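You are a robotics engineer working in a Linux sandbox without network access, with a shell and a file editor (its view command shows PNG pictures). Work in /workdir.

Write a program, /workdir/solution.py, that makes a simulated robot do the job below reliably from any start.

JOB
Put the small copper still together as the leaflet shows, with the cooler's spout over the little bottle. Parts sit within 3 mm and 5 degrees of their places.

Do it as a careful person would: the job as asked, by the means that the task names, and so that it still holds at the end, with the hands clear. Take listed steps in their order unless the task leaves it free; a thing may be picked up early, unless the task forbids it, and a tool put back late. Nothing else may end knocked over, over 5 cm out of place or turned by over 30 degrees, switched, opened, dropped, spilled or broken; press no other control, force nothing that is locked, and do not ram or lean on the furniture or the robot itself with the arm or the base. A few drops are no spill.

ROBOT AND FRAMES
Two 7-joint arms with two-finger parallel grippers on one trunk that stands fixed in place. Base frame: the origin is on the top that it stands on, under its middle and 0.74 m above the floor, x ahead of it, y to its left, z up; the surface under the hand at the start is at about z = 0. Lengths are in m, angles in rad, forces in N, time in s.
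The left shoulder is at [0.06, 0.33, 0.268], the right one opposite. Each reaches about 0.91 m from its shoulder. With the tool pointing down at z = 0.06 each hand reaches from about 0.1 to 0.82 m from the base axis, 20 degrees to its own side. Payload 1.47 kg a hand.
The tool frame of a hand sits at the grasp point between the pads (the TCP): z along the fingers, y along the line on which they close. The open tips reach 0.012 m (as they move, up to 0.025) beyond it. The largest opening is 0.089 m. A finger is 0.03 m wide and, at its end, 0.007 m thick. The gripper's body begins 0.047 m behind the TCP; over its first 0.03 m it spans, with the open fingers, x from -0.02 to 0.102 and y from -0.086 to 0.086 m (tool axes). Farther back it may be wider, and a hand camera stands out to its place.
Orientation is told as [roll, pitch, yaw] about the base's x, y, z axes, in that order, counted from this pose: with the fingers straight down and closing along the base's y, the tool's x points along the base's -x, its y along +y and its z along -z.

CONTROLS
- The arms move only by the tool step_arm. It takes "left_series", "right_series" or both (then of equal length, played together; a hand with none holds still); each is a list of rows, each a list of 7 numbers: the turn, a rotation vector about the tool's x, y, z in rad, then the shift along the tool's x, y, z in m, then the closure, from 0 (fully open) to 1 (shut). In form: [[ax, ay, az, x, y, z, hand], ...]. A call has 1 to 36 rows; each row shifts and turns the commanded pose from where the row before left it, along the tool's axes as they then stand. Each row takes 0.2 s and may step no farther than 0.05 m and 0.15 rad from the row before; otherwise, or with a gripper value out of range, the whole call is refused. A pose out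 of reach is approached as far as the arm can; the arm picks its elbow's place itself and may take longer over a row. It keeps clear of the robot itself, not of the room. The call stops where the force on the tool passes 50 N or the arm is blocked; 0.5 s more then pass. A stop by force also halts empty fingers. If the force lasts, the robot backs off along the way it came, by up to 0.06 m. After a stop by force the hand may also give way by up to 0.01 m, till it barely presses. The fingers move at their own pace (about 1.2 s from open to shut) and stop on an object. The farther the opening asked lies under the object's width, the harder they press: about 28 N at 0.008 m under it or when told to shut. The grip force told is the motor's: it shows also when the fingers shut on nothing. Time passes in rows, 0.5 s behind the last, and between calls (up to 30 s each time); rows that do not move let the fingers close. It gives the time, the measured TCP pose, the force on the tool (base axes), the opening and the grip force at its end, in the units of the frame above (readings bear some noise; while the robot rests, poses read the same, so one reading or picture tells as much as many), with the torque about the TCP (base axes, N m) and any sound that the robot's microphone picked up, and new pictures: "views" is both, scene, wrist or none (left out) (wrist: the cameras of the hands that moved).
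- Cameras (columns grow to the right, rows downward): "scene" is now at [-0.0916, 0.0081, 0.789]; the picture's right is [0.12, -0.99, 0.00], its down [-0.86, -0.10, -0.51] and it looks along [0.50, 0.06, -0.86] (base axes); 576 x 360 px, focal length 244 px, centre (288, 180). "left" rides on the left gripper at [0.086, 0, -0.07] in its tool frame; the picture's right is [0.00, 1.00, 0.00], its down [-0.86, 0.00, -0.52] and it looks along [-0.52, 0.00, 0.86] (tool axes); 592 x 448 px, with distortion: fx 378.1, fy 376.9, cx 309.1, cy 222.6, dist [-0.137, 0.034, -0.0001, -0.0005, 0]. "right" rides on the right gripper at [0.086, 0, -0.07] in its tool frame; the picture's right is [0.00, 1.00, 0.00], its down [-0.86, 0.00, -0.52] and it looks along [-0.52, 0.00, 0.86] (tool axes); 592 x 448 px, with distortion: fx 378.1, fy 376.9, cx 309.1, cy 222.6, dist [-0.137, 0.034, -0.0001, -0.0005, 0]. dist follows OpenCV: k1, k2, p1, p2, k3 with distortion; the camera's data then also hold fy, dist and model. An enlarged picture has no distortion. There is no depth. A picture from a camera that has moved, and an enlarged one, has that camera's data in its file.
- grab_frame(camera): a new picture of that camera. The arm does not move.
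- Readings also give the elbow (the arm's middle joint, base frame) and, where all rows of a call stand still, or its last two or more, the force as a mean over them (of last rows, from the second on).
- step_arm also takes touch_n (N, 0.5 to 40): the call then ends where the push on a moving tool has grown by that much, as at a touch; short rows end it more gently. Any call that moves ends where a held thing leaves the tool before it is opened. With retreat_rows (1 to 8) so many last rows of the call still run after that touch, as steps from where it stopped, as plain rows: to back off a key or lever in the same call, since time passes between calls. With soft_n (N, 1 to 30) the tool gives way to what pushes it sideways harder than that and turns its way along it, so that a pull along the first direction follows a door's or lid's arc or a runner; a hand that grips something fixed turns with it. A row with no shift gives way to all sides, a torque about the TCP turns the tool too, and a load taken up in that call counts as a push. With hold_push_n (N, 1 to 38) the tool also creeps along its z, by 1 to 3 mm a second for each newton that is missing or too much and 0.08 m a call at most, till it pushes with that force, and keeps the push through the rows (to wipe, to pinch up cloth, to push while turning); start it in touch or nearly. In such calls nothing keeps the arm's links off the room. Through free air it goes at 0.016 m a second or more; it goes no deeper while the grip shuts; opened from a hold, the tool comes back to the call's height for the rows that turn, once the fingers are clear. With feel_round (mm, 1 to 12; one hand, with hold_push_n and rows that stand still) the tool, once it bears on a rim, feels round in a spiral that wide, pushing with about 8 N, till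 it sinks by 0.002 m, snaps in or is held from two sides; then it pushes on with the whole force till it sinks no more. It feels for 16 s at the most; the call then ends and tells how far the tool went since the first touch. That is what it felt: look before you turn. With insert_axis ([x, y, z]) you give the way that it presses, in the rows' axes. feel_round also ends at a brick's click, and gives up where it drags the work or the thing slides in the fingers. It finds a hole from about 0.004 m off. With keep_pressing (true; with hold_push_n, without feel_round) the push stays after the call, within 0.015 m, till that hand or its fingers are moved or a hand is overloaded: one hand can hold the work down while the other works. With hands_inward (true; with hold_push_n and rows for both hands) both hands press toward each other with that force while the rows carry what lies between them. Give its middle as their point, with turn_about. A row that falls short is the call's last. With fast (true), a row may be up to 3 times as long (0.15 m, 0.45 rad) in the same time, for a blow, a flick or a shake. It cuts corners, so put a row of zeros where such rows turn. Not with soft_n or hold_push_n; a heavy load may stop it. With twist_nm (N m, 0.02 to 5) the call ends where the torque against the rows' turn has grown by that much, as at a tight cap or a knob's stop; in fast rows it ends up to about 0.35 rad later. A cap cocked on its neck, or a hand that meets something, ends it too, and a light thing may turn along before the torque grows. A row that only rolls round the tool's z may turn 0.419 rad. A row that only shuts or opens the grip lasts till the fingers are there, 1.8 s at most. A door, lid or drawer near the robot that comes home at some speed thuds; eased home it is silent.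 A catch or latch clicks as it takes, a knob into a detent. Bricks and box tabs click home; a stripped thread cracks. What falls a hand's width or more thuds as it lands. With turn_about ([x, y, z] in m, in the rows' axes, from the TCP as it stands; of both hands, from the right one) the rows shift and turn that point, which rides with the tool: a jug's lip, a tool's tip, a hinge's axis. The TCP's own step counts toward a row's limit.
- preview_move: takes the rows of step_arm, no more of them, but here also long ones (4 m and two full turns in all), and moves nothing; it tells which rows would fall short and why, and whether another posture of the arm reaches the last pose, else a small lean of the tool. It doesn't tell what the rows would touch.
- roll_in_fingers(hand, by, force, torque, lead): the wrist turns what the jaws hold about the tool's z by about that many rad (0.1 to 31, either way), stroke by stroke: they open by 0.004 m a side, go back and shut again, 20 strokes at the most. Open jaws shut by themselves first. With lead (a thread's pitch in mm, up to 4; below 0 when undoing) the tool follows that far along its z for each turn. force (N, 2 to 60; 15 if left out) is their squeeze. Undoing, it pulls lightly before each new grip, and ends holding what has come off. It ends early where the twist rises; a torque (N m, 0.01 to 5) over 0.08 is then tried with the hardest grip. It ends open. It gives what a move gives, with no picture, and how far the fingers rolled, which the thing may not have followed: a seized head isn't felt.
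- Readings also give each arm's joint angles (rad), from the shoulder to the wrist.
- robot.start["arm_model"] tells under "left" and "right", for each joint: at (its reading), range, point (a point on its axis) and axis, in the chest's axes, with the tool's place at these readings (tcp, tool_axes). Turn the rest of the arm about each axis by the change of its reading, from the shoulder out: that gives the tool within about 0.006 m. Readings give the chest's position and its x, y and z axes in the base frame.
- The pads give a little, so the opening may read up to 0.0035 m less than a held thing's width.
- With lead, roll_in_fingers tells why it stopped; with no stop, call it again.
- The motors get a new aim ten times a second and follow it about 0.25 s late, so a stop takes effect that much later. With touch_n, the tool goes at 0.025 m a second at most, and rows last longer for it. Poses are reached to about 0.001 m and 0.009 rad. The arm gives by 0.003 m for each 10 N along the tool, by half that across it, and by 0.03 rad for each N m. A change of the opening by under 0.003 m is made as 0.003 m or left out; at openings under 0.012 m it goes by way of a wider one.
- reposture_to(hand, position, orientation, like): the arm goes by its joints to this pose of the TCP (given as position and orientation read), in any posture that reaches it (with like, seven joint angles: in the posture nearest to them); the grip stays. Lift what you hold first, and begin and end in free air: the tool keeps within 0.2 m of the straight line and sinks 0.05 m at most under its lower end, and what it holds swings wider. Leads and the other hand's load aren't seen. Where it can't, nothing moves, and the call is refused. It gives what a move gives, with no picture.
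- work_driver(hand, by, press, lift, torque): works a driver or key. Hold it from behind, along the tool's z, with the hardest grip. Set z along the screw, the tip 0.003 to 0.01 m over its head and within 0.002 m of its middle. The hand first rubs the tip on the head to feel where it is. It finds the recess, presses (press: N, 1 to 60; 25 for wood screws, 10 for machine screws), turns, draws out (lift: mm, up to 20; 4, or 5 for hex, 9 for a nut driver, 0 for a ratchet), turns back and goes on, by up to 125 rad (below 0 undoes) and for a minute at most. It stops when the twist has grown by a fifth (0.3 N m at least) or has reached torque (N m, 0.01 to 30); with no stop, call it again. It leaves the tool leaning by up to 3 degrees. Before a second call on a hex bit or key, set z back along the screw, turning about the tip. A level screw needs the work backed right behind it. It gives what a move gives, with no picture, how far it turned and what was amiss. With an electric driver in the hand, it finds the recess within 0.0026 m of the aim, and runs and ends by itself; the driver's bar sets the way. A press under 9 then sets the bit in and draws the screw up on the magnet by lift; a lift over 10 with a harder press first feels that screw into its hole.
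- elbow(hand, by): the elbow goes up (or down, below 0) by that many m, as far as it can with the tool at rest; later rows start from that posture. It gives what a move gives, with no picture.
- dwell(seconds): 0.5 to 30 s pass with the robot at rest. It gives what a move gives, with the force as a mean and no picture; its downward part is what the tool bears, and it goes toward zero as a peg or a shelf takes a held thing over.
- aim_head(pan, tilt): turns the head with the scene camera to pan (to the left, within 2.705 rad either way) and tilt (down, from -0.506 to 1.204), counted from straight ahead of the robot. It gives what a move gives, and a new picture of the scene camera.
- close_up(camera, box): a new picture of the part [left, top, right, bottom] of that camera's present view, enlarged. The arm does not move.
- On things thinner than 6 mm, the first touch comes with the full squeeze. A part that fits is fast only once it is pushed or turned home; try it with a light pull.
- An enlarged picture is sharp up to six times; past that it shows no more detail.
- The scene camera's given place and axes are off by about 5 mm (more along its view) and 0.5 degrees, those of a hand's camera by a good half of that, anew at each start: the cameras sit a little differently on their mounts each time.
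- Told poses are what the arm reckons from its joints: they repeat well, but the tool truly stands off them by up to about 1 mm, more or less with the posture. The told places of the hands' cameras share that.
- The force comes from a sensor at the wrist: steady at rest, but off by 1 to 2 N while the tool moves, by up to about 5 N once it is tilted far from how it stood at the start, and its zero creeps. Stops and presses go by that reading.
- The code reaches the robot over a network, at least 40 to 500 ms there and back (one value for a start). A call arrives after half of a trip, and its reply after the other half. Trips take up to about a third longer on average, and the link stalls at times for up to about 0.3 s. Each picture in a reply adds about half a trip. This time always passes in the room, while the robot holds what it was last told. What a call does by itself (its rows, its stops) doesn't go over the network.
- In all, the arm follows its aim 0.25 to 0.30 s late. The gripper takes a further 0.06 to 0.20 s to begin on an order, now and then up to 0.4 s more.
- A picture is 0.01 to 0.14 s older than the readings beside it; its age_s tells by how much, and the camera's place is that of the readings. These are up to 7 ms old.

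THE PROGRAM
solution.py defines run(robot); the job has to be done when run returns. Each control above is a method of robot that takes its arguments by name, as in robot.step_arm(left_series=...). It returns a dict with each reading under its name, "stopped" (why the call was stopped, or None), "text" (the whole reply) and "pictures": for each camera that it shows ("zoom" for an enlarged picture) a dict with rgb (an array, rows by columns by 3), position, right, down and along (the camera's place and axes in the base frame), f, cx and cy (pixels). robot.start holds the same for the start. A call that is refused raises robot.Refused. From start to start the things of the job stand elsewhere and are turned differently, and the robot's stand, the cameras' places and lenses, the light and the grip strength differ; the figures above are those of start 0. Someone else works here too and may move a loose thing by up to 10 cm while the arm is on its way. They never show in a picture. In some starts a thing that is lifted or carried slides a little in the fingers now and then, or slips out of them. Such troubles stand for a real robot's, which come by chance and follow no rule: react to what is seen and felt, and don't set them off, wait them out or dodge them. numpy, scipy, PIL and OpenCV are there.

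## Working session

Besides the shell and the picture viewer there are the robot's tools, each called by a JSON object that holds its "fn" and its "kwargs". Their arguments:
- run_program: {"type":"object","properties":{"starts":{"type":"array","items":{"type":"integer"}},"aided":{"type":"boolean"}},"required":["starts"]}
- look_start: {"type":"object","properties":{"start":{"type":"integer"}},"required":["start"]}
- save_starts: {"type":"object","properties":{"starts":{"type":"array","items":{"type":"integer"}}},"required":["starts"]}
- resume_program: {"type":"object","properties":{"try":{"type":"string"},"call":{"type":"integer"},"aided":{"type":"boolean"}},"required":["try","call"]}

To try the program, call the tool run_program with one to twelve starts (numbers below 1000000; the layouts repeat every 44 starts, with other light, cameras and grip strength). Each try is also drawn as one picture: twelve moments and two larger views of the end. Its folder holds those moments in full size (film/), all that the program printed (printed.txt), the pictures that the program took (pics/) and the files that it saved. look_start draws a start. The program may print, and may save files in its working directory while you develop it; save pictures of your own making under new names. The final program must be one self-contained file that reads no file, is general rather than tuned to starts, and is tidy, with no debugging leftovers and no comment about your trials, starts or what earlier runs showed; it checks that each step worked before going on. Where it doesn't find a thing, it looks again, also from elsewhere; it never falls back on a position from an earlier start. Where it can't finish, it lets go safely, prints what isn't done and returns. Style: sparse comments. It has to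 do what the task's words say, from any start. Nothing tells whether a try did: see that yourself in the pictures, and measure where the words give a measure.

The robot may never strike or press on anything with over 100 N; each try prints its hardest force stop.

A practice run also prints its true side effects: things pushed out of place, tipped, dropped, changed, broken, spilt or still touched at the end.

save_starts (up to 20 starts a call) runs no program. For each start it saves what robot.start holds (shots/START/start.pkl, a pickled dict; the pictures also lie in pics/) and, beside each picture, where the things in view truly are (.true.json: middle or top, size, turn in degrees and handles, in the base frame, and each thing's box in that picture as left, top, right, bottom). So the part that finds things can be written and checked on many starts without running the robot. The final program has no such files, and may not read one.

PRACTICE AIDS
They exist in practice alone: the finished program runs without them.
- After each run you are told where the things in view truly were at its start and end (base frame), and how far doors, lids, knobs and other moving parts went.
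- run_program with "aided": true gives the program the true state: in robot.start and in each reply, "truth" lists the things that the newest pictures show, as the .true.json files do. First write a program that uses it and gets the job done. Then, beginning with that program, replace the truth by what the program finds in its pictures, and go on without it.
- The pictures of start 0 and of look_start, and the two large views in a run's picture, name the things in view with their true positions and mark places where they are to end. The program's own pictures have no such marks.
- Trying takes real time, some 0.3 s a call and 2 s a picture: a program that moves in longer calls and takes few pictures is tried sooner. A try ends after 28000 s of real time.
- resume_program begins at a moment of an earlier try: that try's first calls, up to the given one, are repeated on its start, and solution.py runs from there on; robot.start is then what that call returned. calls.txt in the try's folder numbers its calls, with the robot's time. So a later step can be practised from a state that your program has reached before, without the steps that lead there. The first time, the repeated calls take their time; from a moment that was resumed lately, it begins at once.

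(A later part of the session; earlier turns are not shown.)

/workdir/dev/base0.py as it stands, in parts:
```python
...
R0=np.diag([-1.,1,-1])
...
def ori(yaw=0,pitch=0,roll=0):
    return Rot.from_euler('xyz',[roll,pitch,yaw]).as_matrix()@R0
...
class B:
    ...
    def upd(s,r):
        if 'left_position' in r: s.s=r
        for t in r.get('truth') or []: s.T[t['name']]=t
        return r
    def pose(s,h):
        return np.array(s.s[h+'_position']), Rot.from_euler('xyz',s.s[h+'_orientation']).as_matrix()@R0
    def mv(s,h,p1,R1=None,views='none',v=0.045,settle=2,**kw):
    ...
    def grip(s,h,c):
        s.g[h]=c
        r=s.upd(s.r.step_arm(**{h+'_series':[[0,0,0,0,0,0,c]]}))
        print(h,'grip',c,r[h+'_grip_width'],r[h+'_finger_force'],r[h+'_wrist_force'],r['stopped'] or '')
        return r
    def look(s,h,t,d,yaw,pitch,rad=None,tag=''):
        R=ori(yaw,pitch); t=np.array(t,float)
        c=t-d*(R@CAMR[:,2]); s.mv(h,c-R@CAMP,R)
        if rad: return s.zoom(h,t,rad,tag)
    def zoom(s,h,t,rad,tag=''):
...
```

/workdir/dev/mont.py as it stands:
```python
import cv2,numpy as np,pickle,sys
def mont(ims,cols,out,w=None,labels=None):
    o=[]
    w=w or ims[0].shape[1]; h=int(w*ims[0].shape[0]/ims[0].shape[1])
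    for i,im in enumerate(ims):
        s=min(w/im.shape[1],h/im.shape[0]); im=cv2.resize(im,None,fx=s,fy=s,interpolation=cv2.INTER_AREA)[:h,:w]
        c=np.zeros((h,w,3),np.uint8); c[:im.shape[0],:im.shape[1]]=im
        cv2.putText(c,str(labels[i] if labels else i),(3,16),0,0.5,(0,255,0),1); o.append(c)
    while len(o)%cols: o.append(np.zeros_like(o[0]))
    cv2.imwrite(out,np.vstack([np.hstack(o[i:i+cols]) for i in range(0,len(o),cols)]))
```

View /tmp/a.png

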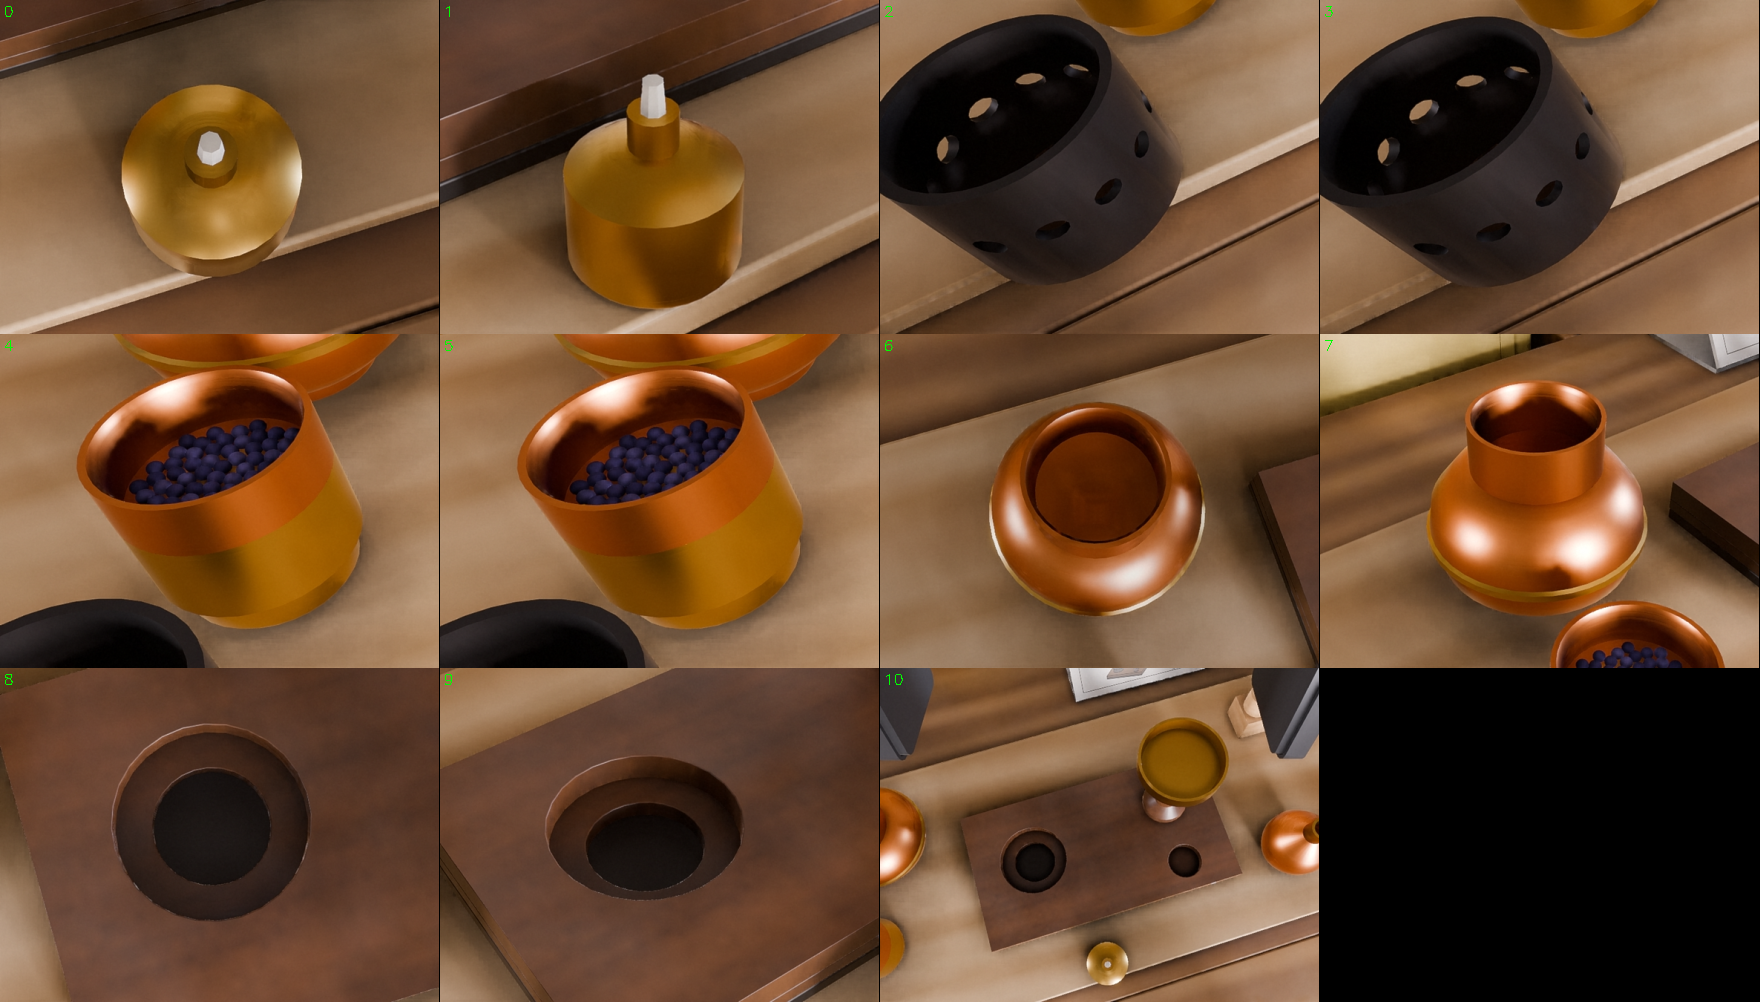

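View /tmp/b.png

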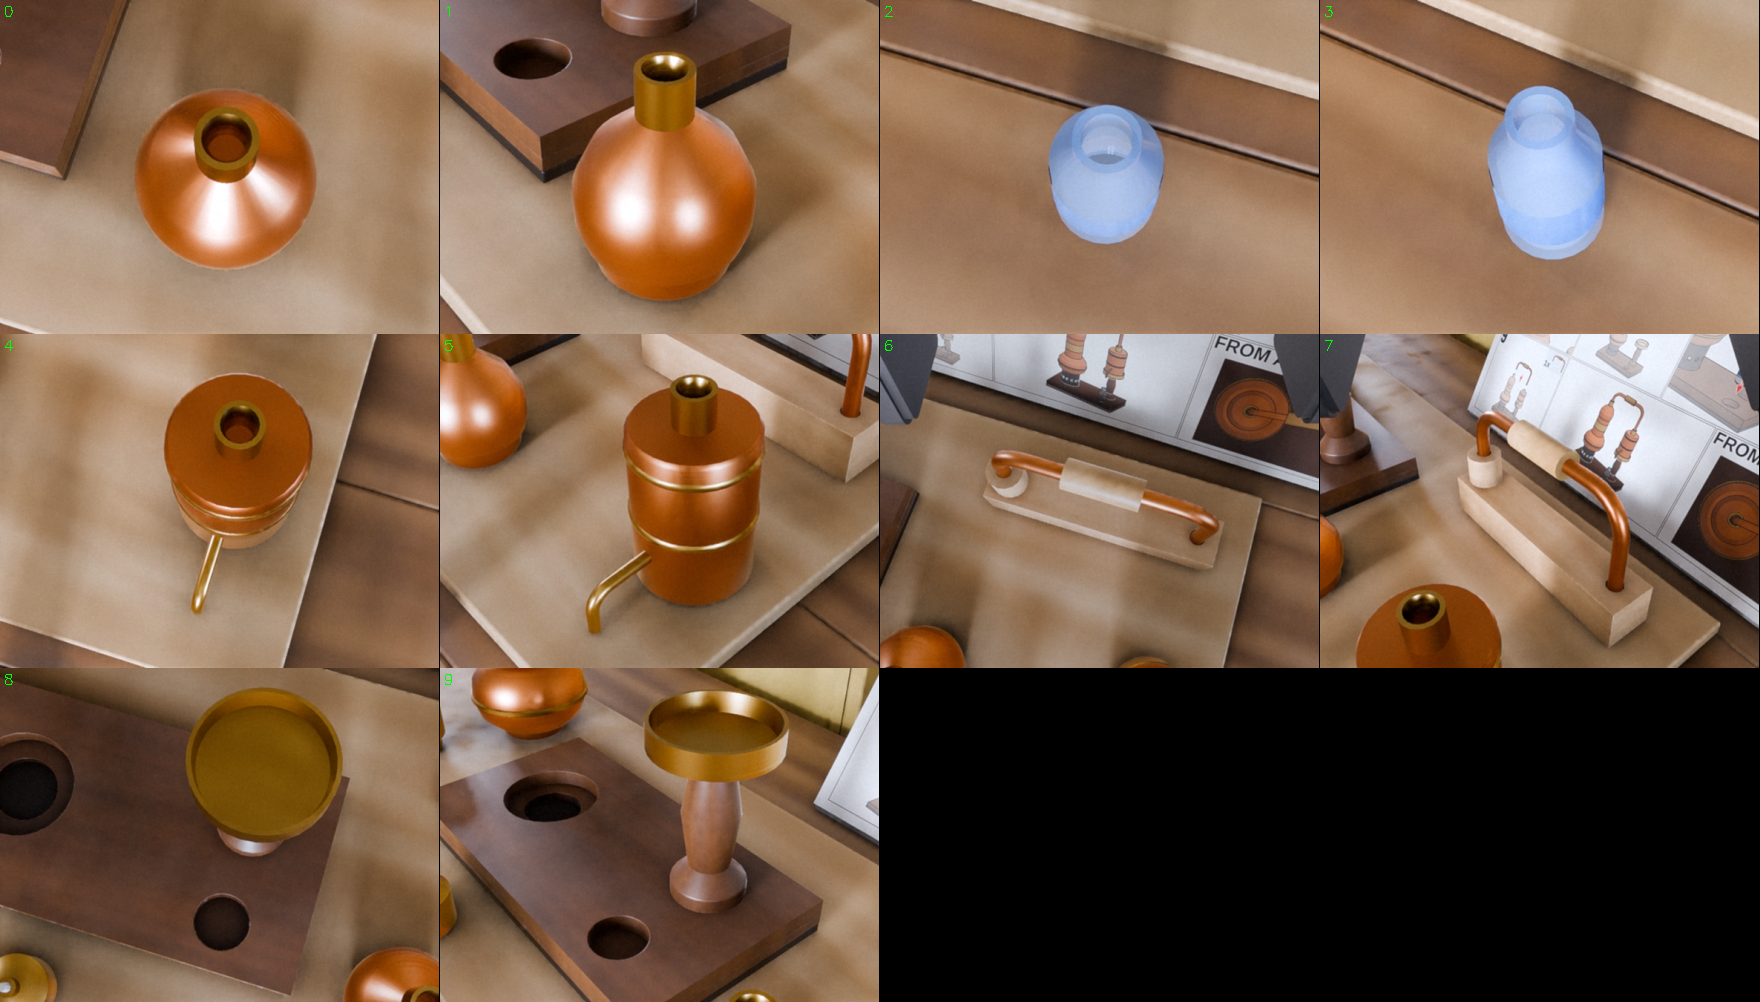

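```bash
cd /workdir && cat dev/base0.py - > solution.py <<'E'
def run(robot):
    b=B(robot)
    b.mv('left',[0.35,0.35,0.3],R0); b.mv('right',[0.3,-0.4,0.3],R0)
    b.upd(robot.aim_head(pan=0.0,tilt=1.05))
    T=dict(b.T)
    S=np.array(T['still stand']['centre'])
    def cycle(n,h,zg,open_,yaw=0):
        o='right' if h=='left' else 'left'; sg=1 if h=='left' else -1
        c=np.array(T[n]['centre']); c[2]=zg
        b.g[h]=1-open_/0.089
        b.mv(h,[c[0],c[1],0.3],ori(yaw)); b.mv(h,c+[0,0,0.06]); b.mv(h,c,touch_n=8)
        b.grip(h,1.0); b.mv(h,c+[0,0,0.08]); b.mv(h,[c[0],c[1],0.3])
        P=np.array([0.38,0.06+0.08*sg,0.3])
        b.mv(h,P,ori(-0.57*sg))
        t=P+[0,0,T[n]['centre'][2]-zg]
        rad=max(T[n]['size'])*0.62
        b.look(o,t,0.3,1.0*sg,-1.028)
        b.zoom(o,t,rad,n); b.log[-1]['held']=(b.pose(h),b.s[h+'_grip_width'],c)
        b.mv(h,P,ori(1.0*sg))
        b.zoom(o,t,rad,n); b.log[-1]['held']=(b.pose(h),b.s[h+'_grip_width'],c)
        b.mv(h,P,Rot.from_rotvec(np.array([np.sin(1.0*sg),-np.cos(1.0*sg),0])*-0.6).as_matrix()@ori(1.0*sg))
        b.zoom(o,t,rad*1.3,n); b.log[-1]['held']=(b.pose(h),b.s[h+'_grip_width'],c)
        b.zoom(h,P,0.06,n+' own')
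        b.mv(h,[c[0],c[1],0.3],ori(yaw)); b.mv(h,c+[0,0,0.02]); b.mv(h,c,touch_n=5)
        b.grip(h,1-open_/0.089); b.mv(h,[c[0],c[1],0.3])
    cycle('spirit burner','left',0.042,0.06)
    cycle('fire drum','left',0.065,0.085,0.0)
    cycle('brass lavender column','left',0.068,0.075,1.2)
    cycle('copper boiler','left',0.102,0.075)
    b.mv('right',[0.3,-0.3,0.3],R0); b.mv('left',[0.3,0.3,0.3],R0)
    cycle('copper onion head','right',0.095,0.05)
    cycle('little bottle','right',0.045,0.06)
    cycle('copper cooler','right',0.09,0.08)
    cycle('swan neck pipe','right',0.11,0.05,1.571)
    b.mv('left',[0.3,0.4,0.3],R0)
    b.look('right',S+[0.0,-0.07,0],0.3,1.0,-0.75,0.08,'stand')
E
```

```text
(no output)
```

{"fn": "run_program", "kwargs": {"starts": [35], "aided": true}}

```text
start 35: the program ran to its end; ended at 265 s after 160 calls; force stops 0; side effects: none; picture: runs/007_start35/film.png
truly, at the start (base frame, m): spirit burner middle [0.255, 0.088, 0.034], turned 169.0 degrees; fire drum middle [0.252, 0.318, 0.04], turned -179.0 degrees; copper boiler middle [0.42, 0.255, 0.054], turned -90.0 degrees; brass lavender column middle [0.327, 0.281, 0.038], turned 80.0 degrees; copper onion head middle [0.305, -0.105, 0.049], turned -90.0 degrees; little bottle middle [0.197, -0.187, 0.03], turned 109.0 degrees; copper cooler middle [0.313, -0.25, 0.06], turned -90.0 degrees; swan neck pipe middle [0.44, -0.185, 0.061], turned -90.0 degrees; still stand middle [0.355, 0.065, 0.072], turned -90.0 degrees; still board middle [0.365, 0.065, 0.032], turned -90.0 degrees; still leaflet middle [0.61, -0.173, 0.133], turned -91.0 degrees
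truly, at the end (base frame, m): spirit burner middle [0.255, 0.089, 0.034], turned 169.0 degrees; fire drum middle [0.252, 0.318, 0.04], turned -179.0 degrees; copper boiler middle [0.423, 0.34, 0.054], turned -87.0 degrees; brass lavender column middle [0.327, 0.282, 0.038], turned 81.0 degrees; copper onion head middle [0.305, -0.105, 0.049], turned -90.0 degrees; little bottle middle [0.198, -0.187, 0.03], turned 109.0 degrees; copper cooler middle [0.312, -0.251, 0.06], turned -90.0 degrees; swan neck pipe middle [0.44, -0.185, 0.061], turned -90.0 degrees; still stand middle [0.355, 0.065, 0.072], turned -90.0 degrees; still board middle [0.365, 0.065, 0.032], turned -90.0 degrees; still leaflet middle [0.61, -0.173, 0.133], turned -91.0 degrees
truly, parts that move: fruit cabinet fifth third drawer slides from 0 (shut) to 296 (open) mm: 0 at the start, 0 to 0 on the way, 0 at the end
5 F [0.1, 0.3, -1.6] [-0.08, 0.02, 0.02] w 0.0536 
right [ 0.313 -0.25   0.3  ] got [ 0.3121 -0.2496  0.3013] err 0.0016 0.008 F [0.2, 0.4, -1.5] [-0.06, 0.08, 0.0] w 0.0536 
right [ 0.313 -0.25   0.11 ] got [ 0.3112 -0.2503  0.1116] err 0.0024 0.007 F [0.4, 0.3, -1.4] [-0.06, 0.1, 0.0] w 0.0536 
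right [ 0.313 -0.25   0.09 ] got [ 0.3116 -0.2504  0.0917] err 0.0022 0.007 F [0.0, 0.4, -0.7] [-0.08, 0.07, 0.01] w 0.0536 
right grip 0.10112359550561789 0.08 0.0 [0.2, 0.2, 0.4] 
right [ 0.313 -0.25   0.3  ] got [ 0.3117 -0.2499  0.3008] err 0.0015 0.007 F [0.3, 0.3, 0.2] [-0.04, 0.08, 0.0] w 0.08 
right [ 0.44  -0.185  0.3  ] got [ 0.4312 -0.1893  0.3005] err 0.0098 0.112 F [0.3, 0.2, 0.5] [-0.04, 0.06, -0.01] w 0.05 
right [ 0.44  -0.185  0.17 ] got [ 0.4311 -0.1894  0.3005] err 0.1309 0.002 F [0.2, 0.2, 0.4] [-0.03, 0.06, -0.01] w 0.05 
right [ 0.44  -0.185  0.11 ] got [ 0.431  -0.1895  0.2994] err 0.1897 0.000 F [0.1, 0.4, 0.5] [-0.07, 0.05, 0.0] w 0.05 
right grip 1.0 0.0 20.4 [0.1, 0.4, 0.2] 
right [ 0.44  -0.185  0.19 ] got [ 0.431  -0.1895  0.2994] err 0.1099 0.000 F [0.1, 0.3, 0.4] [-0.06, 0.03, 0.0] w 0.0 
right [ 0.44  -0.185  0.3  ] got [ 0.431  -0.1895  0.2994] err 0.0101 0.000 F [0.0, 0.3, 0.4] [-0.05, 0.03, 0.0] w 0.0 
right [ 0.38 -0.02  0.3 ] got [ 0.3799 -0.0197  0.3   ] err 0.0003 0.002 F [0.2, 0.3, 0.3] [-0.05, 0.05, 0.01] w 0.0 
left [0.2743 0.1446 0.2884] got [0.2751 0.1445 0.2977] err 0.0093 0.005 F [-0.9, 0.2, 0.4] [0.04, -0.03, 0.05] w 0.0744 
right [ 0.38 -0.02  0.3 ] got [ 0.3798 -0.0199  0.3   ] err 0.0002 0.005 F [0.4, 0.3, 0.6] [-0.06, 0.09, 0.01] w 0.0 
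right [ 0.38 -0.02  0.3 ] got [ 0.3796 -0.0203  0.3004] err 0.0006 0.003 F [0.5, 0.5, 0.6] [-0.11, 0.06, 0.06] w 0.0 
right [ 0.44  -0.185  0.3  ] got [ 0.4371 -0.1774  0.3002] err 0.0081 0.121 F [0.6, 0.4, 0.3] [-0.07, 0.11, 0.0] w 0.0 
right [ 0.44  -0.185  0.13 ] got [ 0.4371 -0.1776  0.2991] err 0.1693 0.002 F [0.3, 0.3, 0.4] [-0.05, 0.07, 0.01] w 0.0 
right [ 0.44  -0.185  0.11 ] got [ 0.4371 -0.1776  0.2992] err 0.1894 0.000 F [0.2, 0.2, 0.4] [-0.04, 0.05, 0.01] w 0.0 
right grip 0.4382022471910112 0.05 0.1 [0.3, 0.2, 0.5] 
right [ 0.44  -0.185  0.3  ] got [ 0.4371 -0.1777  0.2991] err 0.0079 0.000 F [0.2, 0.2, 0.4] [-0.03, 0.05, 0.0] w 0.05 
left [0.3 0.4 0.3] got [0.299  0.4011 0.3004] err 0.0015 0.006 F [-0.2, 0.0, 0.4] [-0.01, -0.03, 0.01] w 0.0744 
right [ 0.2589 -0.1547  0.1616] got [ 0.2788 -0.1576  0.1755] err 0.0244 0.098 F [0.6, 0.8, 0.8] [-0.17, 0.12, 0.0] w 0.05
```

```bash
cd /workdir && grep -E "grip|err 0.0[1-9]|err 0.[1-9]|touch" runs/007_start35/printed.txt | cut -c1-200 | head -40; python3 - <<'E'
import sys; sys.path.insert(0,'dev')
from mont import *
L=pickle.load(open('runs/007_start35/log.pkl','rb'))
ims=[l['pic']['rgb'][::-1,::-1,::-1] for l in L]
mont(ims[:16],4,'/tmp/a.png',400); mont(ims[16:],4,'/tmp/b.png',400)
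E
```

```text
left grip 1.0 0.0344 24.6 [0.0, 0.3, 0.6] 
left grip 0.3258426966292135 0.0604 0.0 [-0.1, 0.1, 0.2] 
left grip 1.0 0.0568 24.5 [0.1, 0.0, 0.4] 
left grip 0.04494382022471899 0.0853 0.1 [0.0, 0.1, 0.0] 
left grip 1.0 0.052 24.8 [-0.1, -0.1, 0.2] 
left grip 0.1573033707865168 0.0744 0.1 [-0.2, -0.1, 0.3] 
left grip 1.0 0.0 18.4 [-0.2, -0.3, 0.3] 
left grip 0.1573033707865168 0.0744 0.1 [-0.1, -0.2, 0.6] 
right grip 1.0 0.018 24.5 [0.1, 0.3, 0.4] 
right grip 0.4382022471910112 0.0504 0.0 [0.3, 0.4, 0.2] 
right grip 1.0 0.0276 25.5 [0.3, 0.3, 0.5] 
right grip 0.3258426966292135 0.0596 0.2 [0.1, 0.3, 0.1] 
right grip 1.0 0.0536 24.7 [0.4, 0.3, 0.5] 
right grip 0.10112359550561789 0.08 0.0 [0.2, 0.2, 0.4] 
right [ 0.44  -0.185  0.17 ] got [ 0.4311 -0.1894  0.3005] err 0.1309 0.002 F [0.2, 0.2, 0.4] [-0.03, 0.06, -0.01] w 0.05 
right [ 0.44  -0.185  0.11 ] got [ 0.431  -0.1895  0.2994] err 0.1897 0.000 F [0.1, 0.4, 0.5] [-0.07, 0.05, 0.0] w 0.05 
right grip 1.0 0.0 20.4 [0.1, 0.4, 0.2] 
right [ 0.44  -0.185  0.19 ] got [ 0.431  -0.1895  0.2994] err 0.1099 0.000 F [0.1, 0.3, 0.4] [-0.06, 0.03, 0.0] w 0.0 
right [ 0.44  -0.185  0.3  ] got [ 0.431  -0.1895  0.2994] err 0.0101 0.000 F [0.0, 0.3, 0.4] [-0.05, 0.03, 0.0] w 0.0 
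right [ 0.44  -0.185  0.13 ] got [ 0.4371 -0.1776  0.2991] err 0.1693 0.002 F [0.3, 0.3, 0.4] [-0.05, 0.07, 0.01] w 0.0 
right [ 0.44  -0.185  0.11 ] got [ 0.4371 -0.1776  0.2992] err 0.1894 0.000 F [0.2, 0.2, 0.4] [-0.04, 0.05, 0.01] w 0.0 
right grip 0.4382022471910112 0.05 0.1 [0.3, 0.2, 0.5] 
right [ 0.2589 -0.1547  0.1616] got [ 0.2788 -0.1576  0.1755] err 0.0244 0.098 F [0.6, 0.8, 0.8] [-0.17, 0.12, 0.0] w 0.05 
```

View /tmp/a.png

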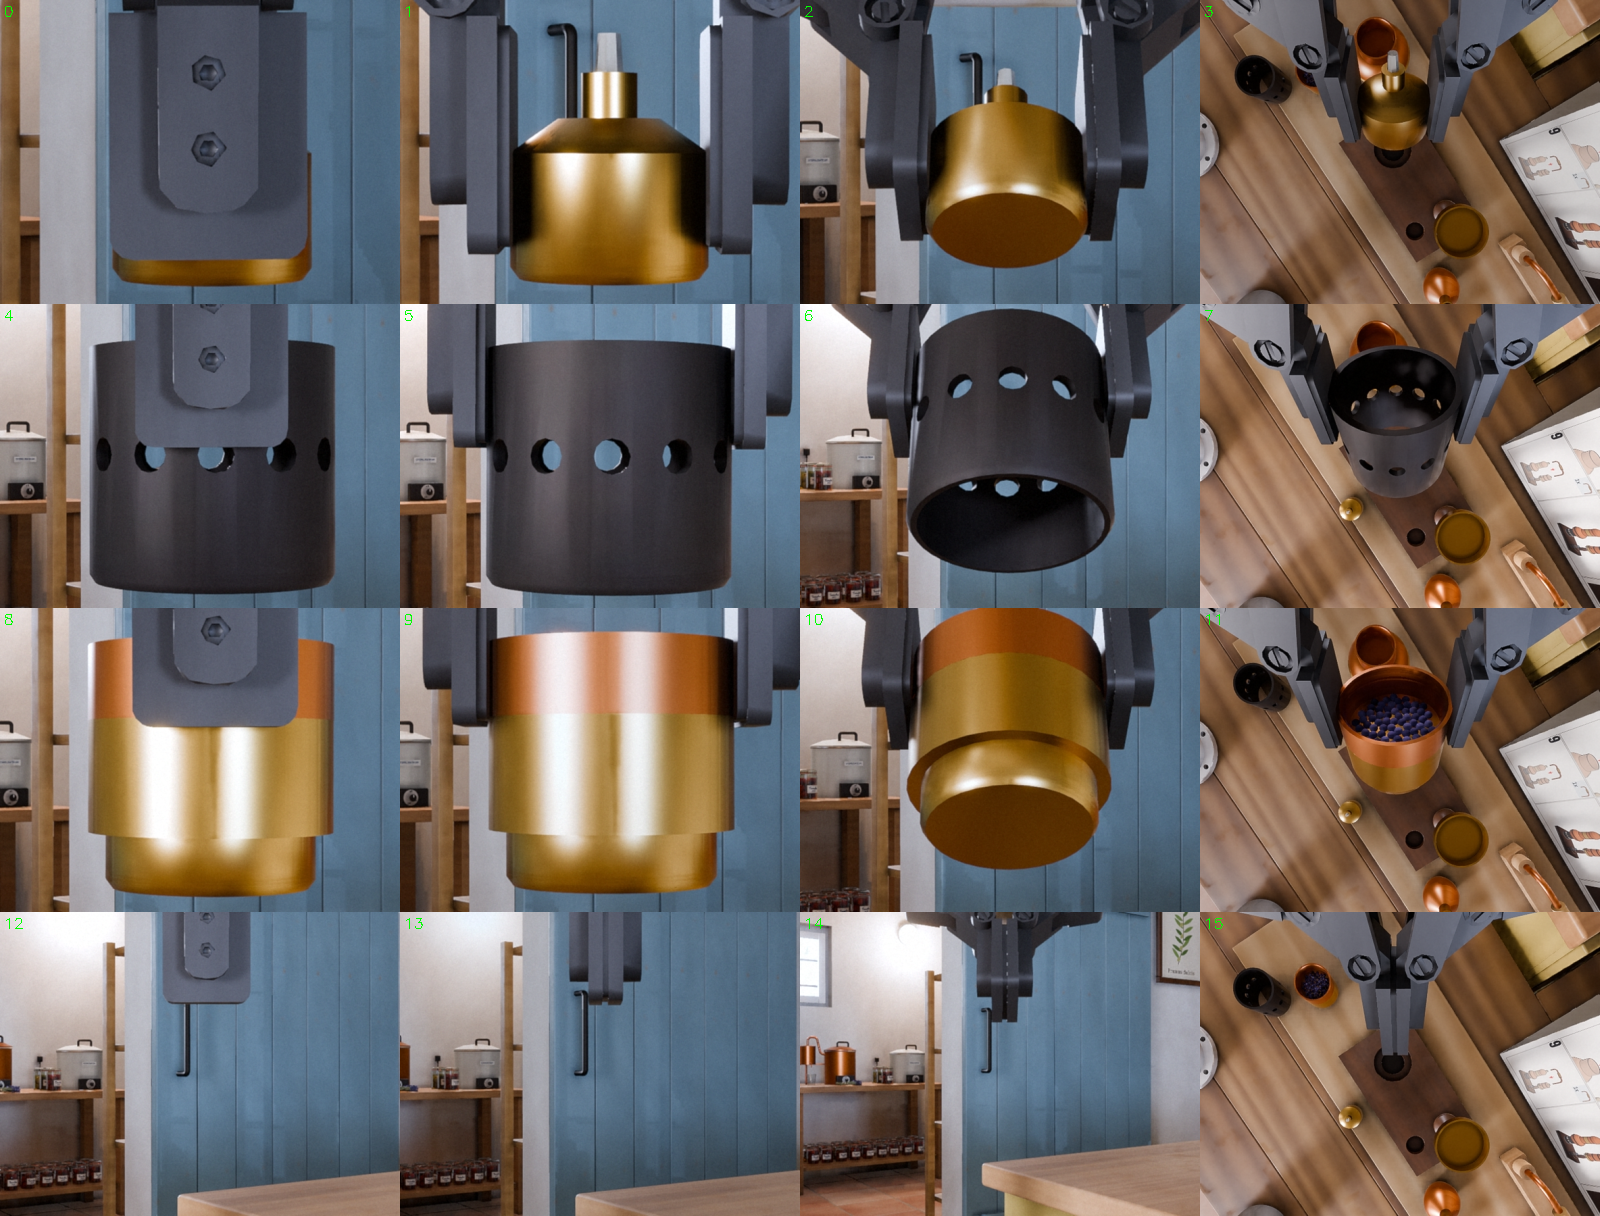

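View /tmp/b.png

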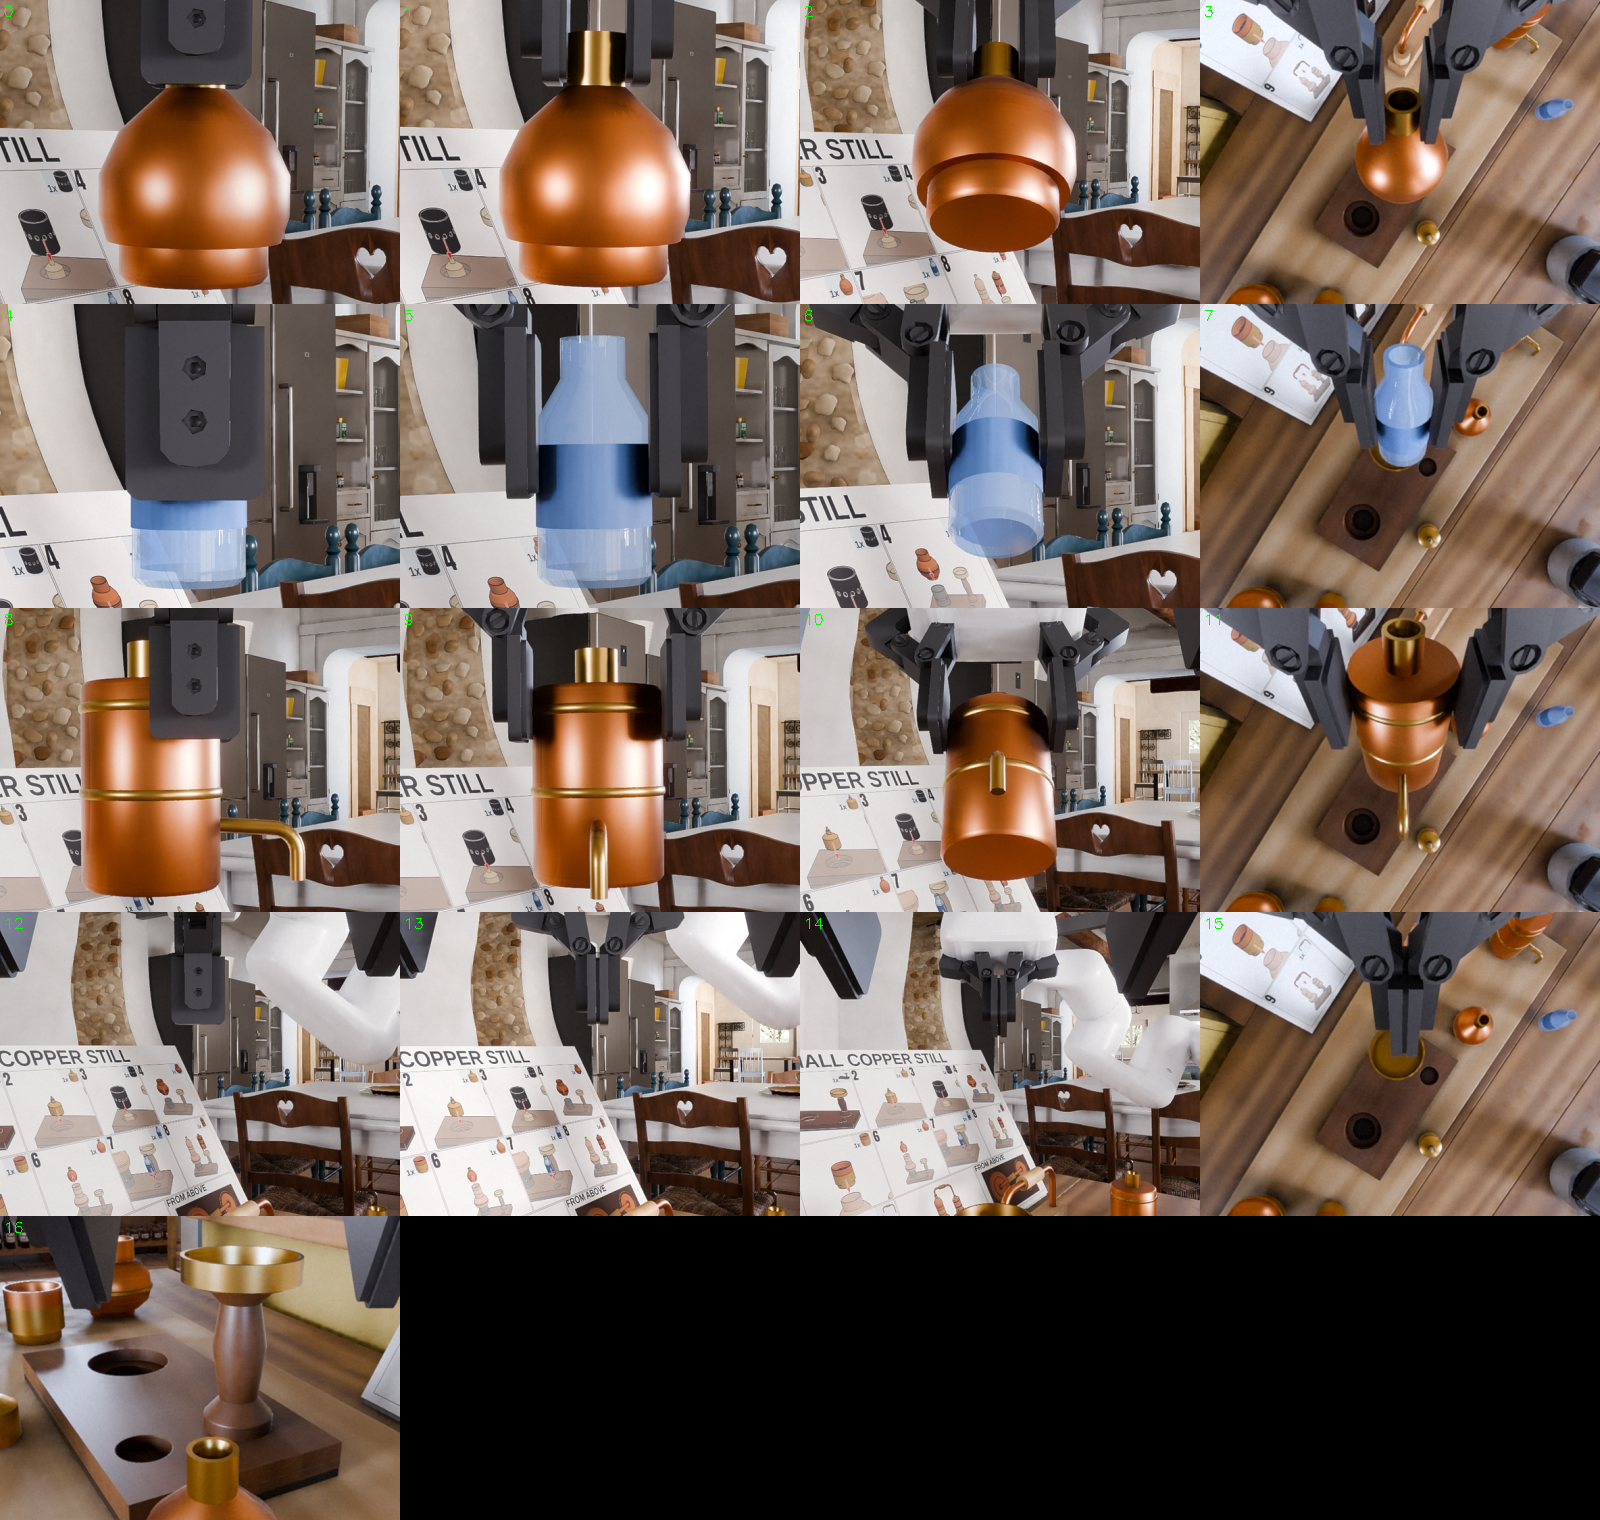

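```bash
cd /workdir && cat > dev/meas.py <<'E'
import sys; sys.path.insert(0,'dev')
from mont import *
def proj(pic,X):
    R=np.array([pic['right'],pic['down'],pic['along']]); x=(X-pic['position'])@R.T
    return np.stack([pic['cx']+pic['f']*x[...,0]/x[...,2],pic['cy']+pic['f']*x[...,1]/x[...,2]],-1)
def rect(pic,O,ex,ez,x0,x1,z0,z1,s,step=5):
    xs=np.arange(x0,x1,1/s); zs=np.arange(z1,z0,-1/s)
    X=O+xs[None,:,None]*1e-3*ex+zs[:,None,None]*1e-3*ez
    uv=(proj(pic,X)-0.5).astype(np.float32)
    im=cv2.remap(pic['rgb'][:,:,::-1].copy(),uv[...,0],uv[...,1],cv2.INTER_CUBIC)
    ov=im.copy()
    for x in range(-300,300,step):
        if x0<x<x1:
            u=int((x-x0)*s); cv2.line(ov,(u,0),(u,im.shape[0]),(0,255,0) if x%(2*step)==0 else (255,255,255),1)
        if z0<x<z1:
            v=int((z1-x)*s); cv2.line(ov,(0,v),(im.shape[1],v),(0,255,0) if x%(2*step)==0 else (255,255,255),1)
    im=cv2.addWeighted(im,0.65,ov,0.35,0)
    for x in range(-300,300,2*step):
        if x0<x<x1: cv2.putText(im,str(x),(int((x-x0)*s)-8,10),0,0.35,(0,255,255),1)
        if z0<x<z1: cv2.putText(im,str(x),(0,int((z1-x)*s)+3),0,0.35,(0,255,255),1)
    return im
E
python3 - <<'E'
import sys; sys.path.insert(0,'dev')
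from meas import *
L=pickle.load(open('runs/007_start35/log.pkl','rb'))
ims=[]
for i,zb in [(1,0.012),(5,0.012),(9,0.012),(17,0.012),(21,0.0)]:
    l=L[i]; (p,R),w,c=l['held']; pic=l['pic']
    O=p+R[:,2]*(c[2]-zb); ez=-R[:,2]; ex=np.cross(pic['along'],ez); ex/=np.linalg.norm(ex)
    print(l['tag'],w,O,l['truth'][l['tag']]['centre'],pic['position'])
    ims.append(rect(pic,O,ex,ez,-37,37,-6,80,7.5))
l=L[24]; (p,R),w,c=l['held']; pic=l['pic']
O=p+R[:,2]*(c[2]-0.012); ez=-R[:,2]; ex=np.cross(pic['along'],ez); ex/=np.linalg.norm(ex)
im=rect(pic,O-ex*0.0177,ex,ez,-35,70,-8,104,5.3)
c=np.zeros_like(ims[0]); c[:im.shape[0],:min(im.shape[1],c.shape[1])]=im[:,:c.shape[1]]
ims.append(c)
cv2.imwrite('/tmp/a.png',np.vstack([np.hstack(ims[:3]),np.hstack(ims[3:])]))
E
```

```text
spirit burner 0.0344 [0.3799821  0.14068294 0.26990012] [0.381, 0.141, 0.292] [ 0.2175 -0.1117  0.2924]
fire drum 0.0568 [0.37983066 0.13961163 0.2461014 ] [0.38, 0.14, 0.273] [ 0.2173 -0.1118  0.2753]
brass lavender column 0.052 [0.37995105 0.13962728 0.24420056] [0.38, 0.139, 0.27] [ 0.2173 -0.1118  0.2703]
copper onion head 0.018 [ 0.37956032 -0.01978969  0.21760017] [0.38, -0.02, 0.254] [0.2169 0.2348 0.258 ]
little bottle 0.0276 [ 0.37963778 -0.01999688  0.25600029] [0.381, -0.021, 0.285] [0.2191 0.2334 0.2856]
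```

View /tmp/a.png

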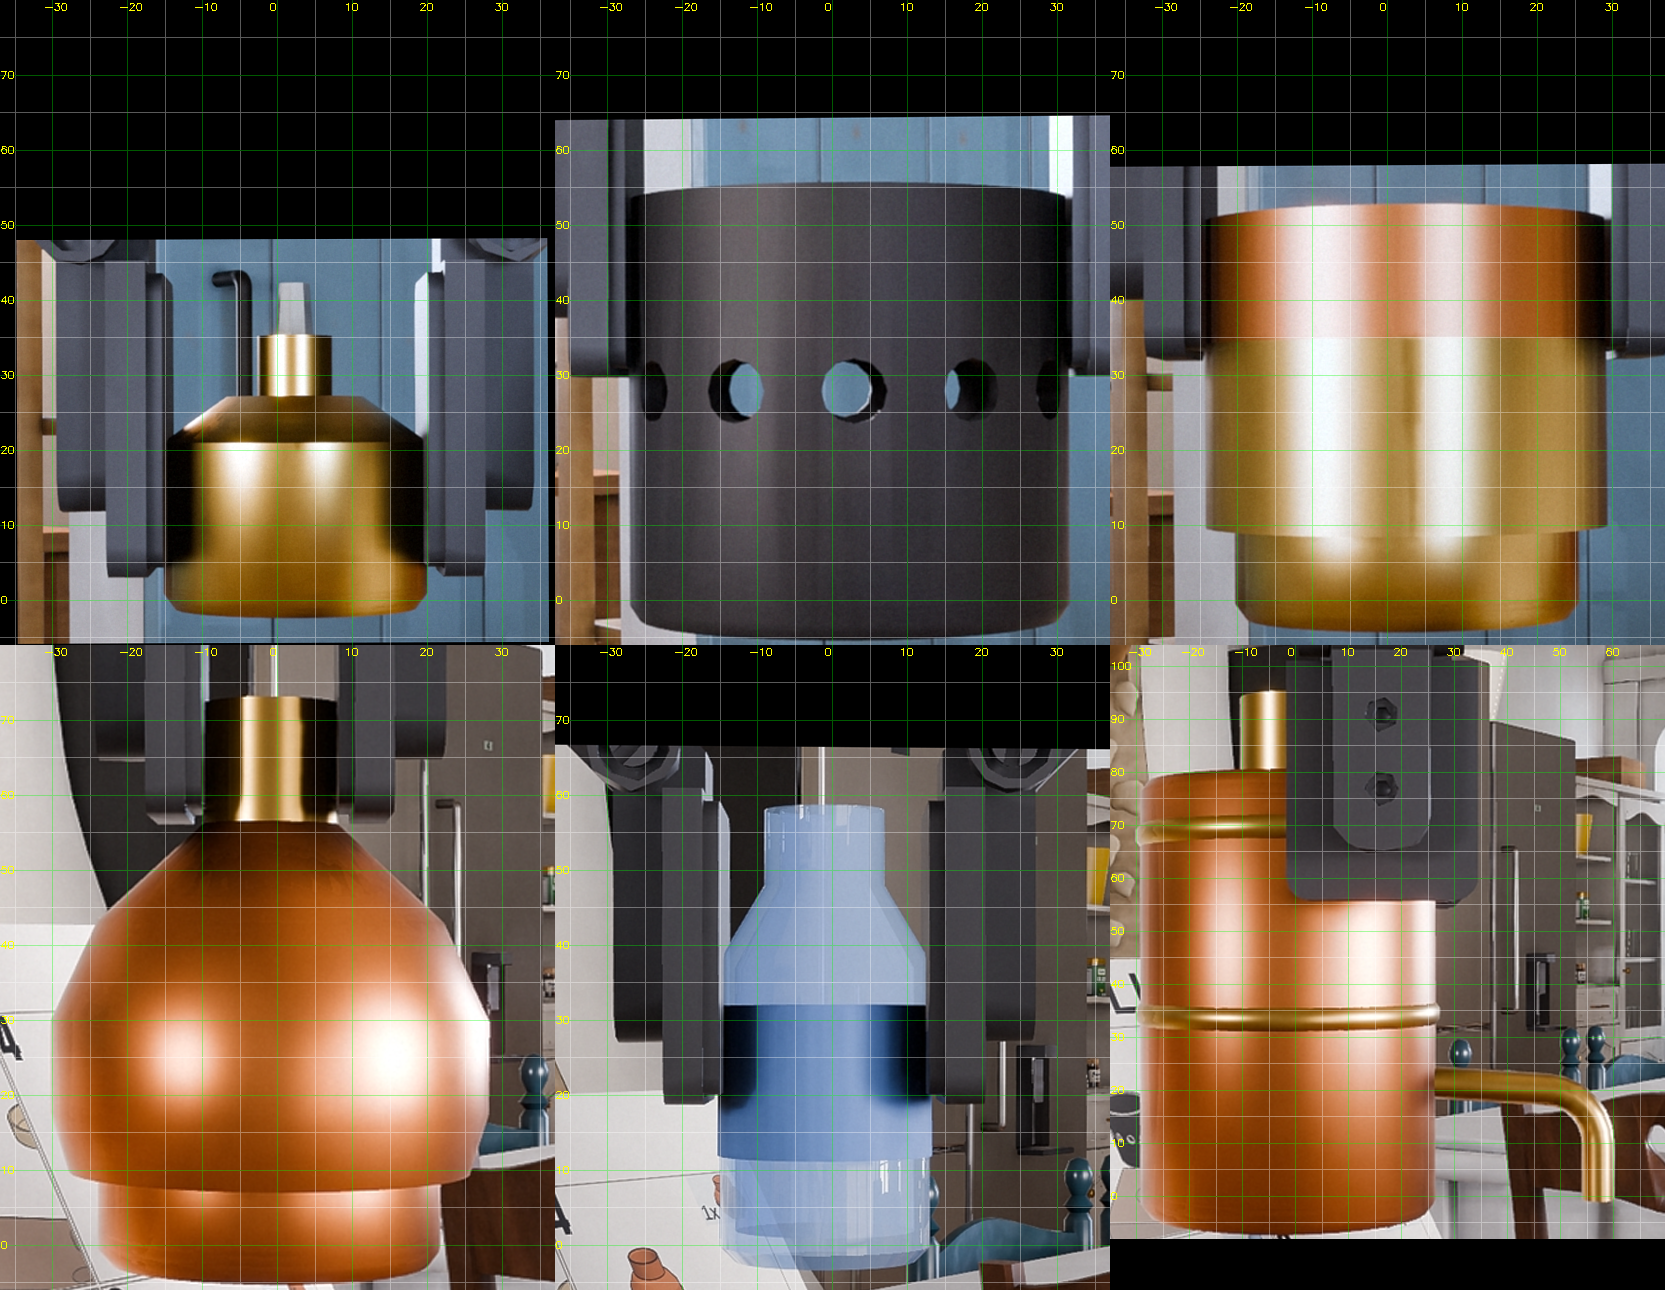

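```bash
cd /workdir && cat dev/base0.py - > solution.py <<'E'
import time
def run(robot):
    b=B(robot)
    b.mv('left',[0.35,0.35,0.3],R0); b.mv('right',[0.3,-0.4,0.3],R0)
    b.upd(robot.aim_head(pan=0.0,tilt=1.05))
    T=dict(b.T)
    S=np.array(T['still stand']['centre'])
    def cycle(n,h,zg,open_,yaw=0,ys=(-0.57,1.0)):
        o='right' if h=='left' else 'left'; sg=1 if h=='left' else -1
        c=np.array(T[n]['centre']); c[2]=zg
        b.g[h]=1-open_/0.089
        b.mv(h,[c[0],c[1],0.3],ori(yaw),views='both')
        c=np.array(b.T[n]['centre']); c[2]=zg
        b.mv(h,c+[0,0,0.06]); b.mv(h,c,touch_n=8)
        b.grip(h,1.0); b.mv(h,c+[0,0,0.08]); b.mv(h,[c[0],c[1],0.3])
        P=np.array([0.38,0.06+0.08*sg,0.3])
        b.mv(h,P,ori(-0.57*sg))
        t=P+[0,0,T[n]['centre'][2]-zg]
        rad=max(T[n]['size'])*0.55
        b.look(o,t,0.3,1.0*sg,-1.028)
        b.zoom(o,t,rad,n); b.log[-1]['held']=(b.pose(h),b.s[h+'_grip_width'],c)
        b.zoom(o,P+[0,0,0.08],0.17,'hand'); b.log[-1]['held']=(b.pose(h),b.s[h+'_grip_width'],c)
        b.mv(h,P,ori(1.0*sg))
        b.zoom(o,t,rad,n); b.log[-1]['held']=(b.pose(h),b.s[h+'_grip_width'],c)
        b.zoom(o,P+[0,0,0.08],0.17,'hand'); b.log[-1]['held']=(b.pose(h),b.s[h+'_grip_width'],c)
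        b.mv(h,P,Rot.from_rotvec(np.array([np.sin(1.0*sg),-np.cos(1.0*sg),0])*-0.6).as_matrix()@ori(1.0*sg))
        b.zoom(o,t,rad*1.3,n); b.log[-1]['held']=(b.pose(h),b.s[h+'_grip_width'],c)
        b.zoom(h,P,0.06,n+' own')
        b.mv(h,[c[0],c[1],0.3],ori(yaw)); b.mv(h,c+[0,0,0.02]); b.mv(h,c,touch_n=5)
        b.grip(h,1-open_/0.089); b.mv(h,[c[0],c[1],0.3])
    cycle('copper boiler','left',0.102,0.075)
    b.mv('right',[0.3,-0.3,0.3],R0); b.mv('left',[0.3,0.3,0.3],R0)
    cycle('swan neck pipe','right',0.11,0.05,-1.571)
    b.mv('left',[0.3,0.4,0.3],R0); b.mv('right',[0.3,-0.2,0.25],R0)
    print('TESTS')
    def show(r): print(r['t'],r['right_position'],r['right_orientation'])
    for i in range(3): show(robot.step_arm(right_series=[[0,0,0,0,0,0,0]]))
    for i in range(6): show(robot.step_arm(right_series=[[0,0,0,0,0.0004,0,0]]))
    for i in range(4): show(robot.step_arm(right_series=[[0,0,0,0,-0.001,0,0]]))
    for i in range(4): show(robot.step_arm(right_series=[[0,0.004,0,0,0,0,0]]))
    for i in range(2):
        show(robot.step_arm(right_series=[[0,0,0,0,0.04,0,0]]*3))
        show(robot.step_arm(right_series=[[0,0,0,0,-0.04,0,0]]*3))
    show(robot.dwell(seconds=1))
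    for rs in ([[0,0,0,0,0,0.1,0]],[[0,0,0,0,0,0.1,0],[0,0,-2,0,0,0,0],[0,0,2,0,0,0,0]],[[0,0,0,0.2,-0.1,0.1,0],[0,0,0,-0.1,0,0,0]],[[0,0,0,-1,0,0,0]],[[0,0,0,0,0.6,0,0]]):
        t=time.time(); r=robot.preview_move(right_series=rs); print(time.time()-t,{k:v for k,v in r.items() if k not in('pictures','truth')})
    r=robot.reposture_to(hand='right',position=[0.3,-0.3,0.25],orientation=[0,0,3.0]); print(r['text'])
E
```

```text
(no output)
```

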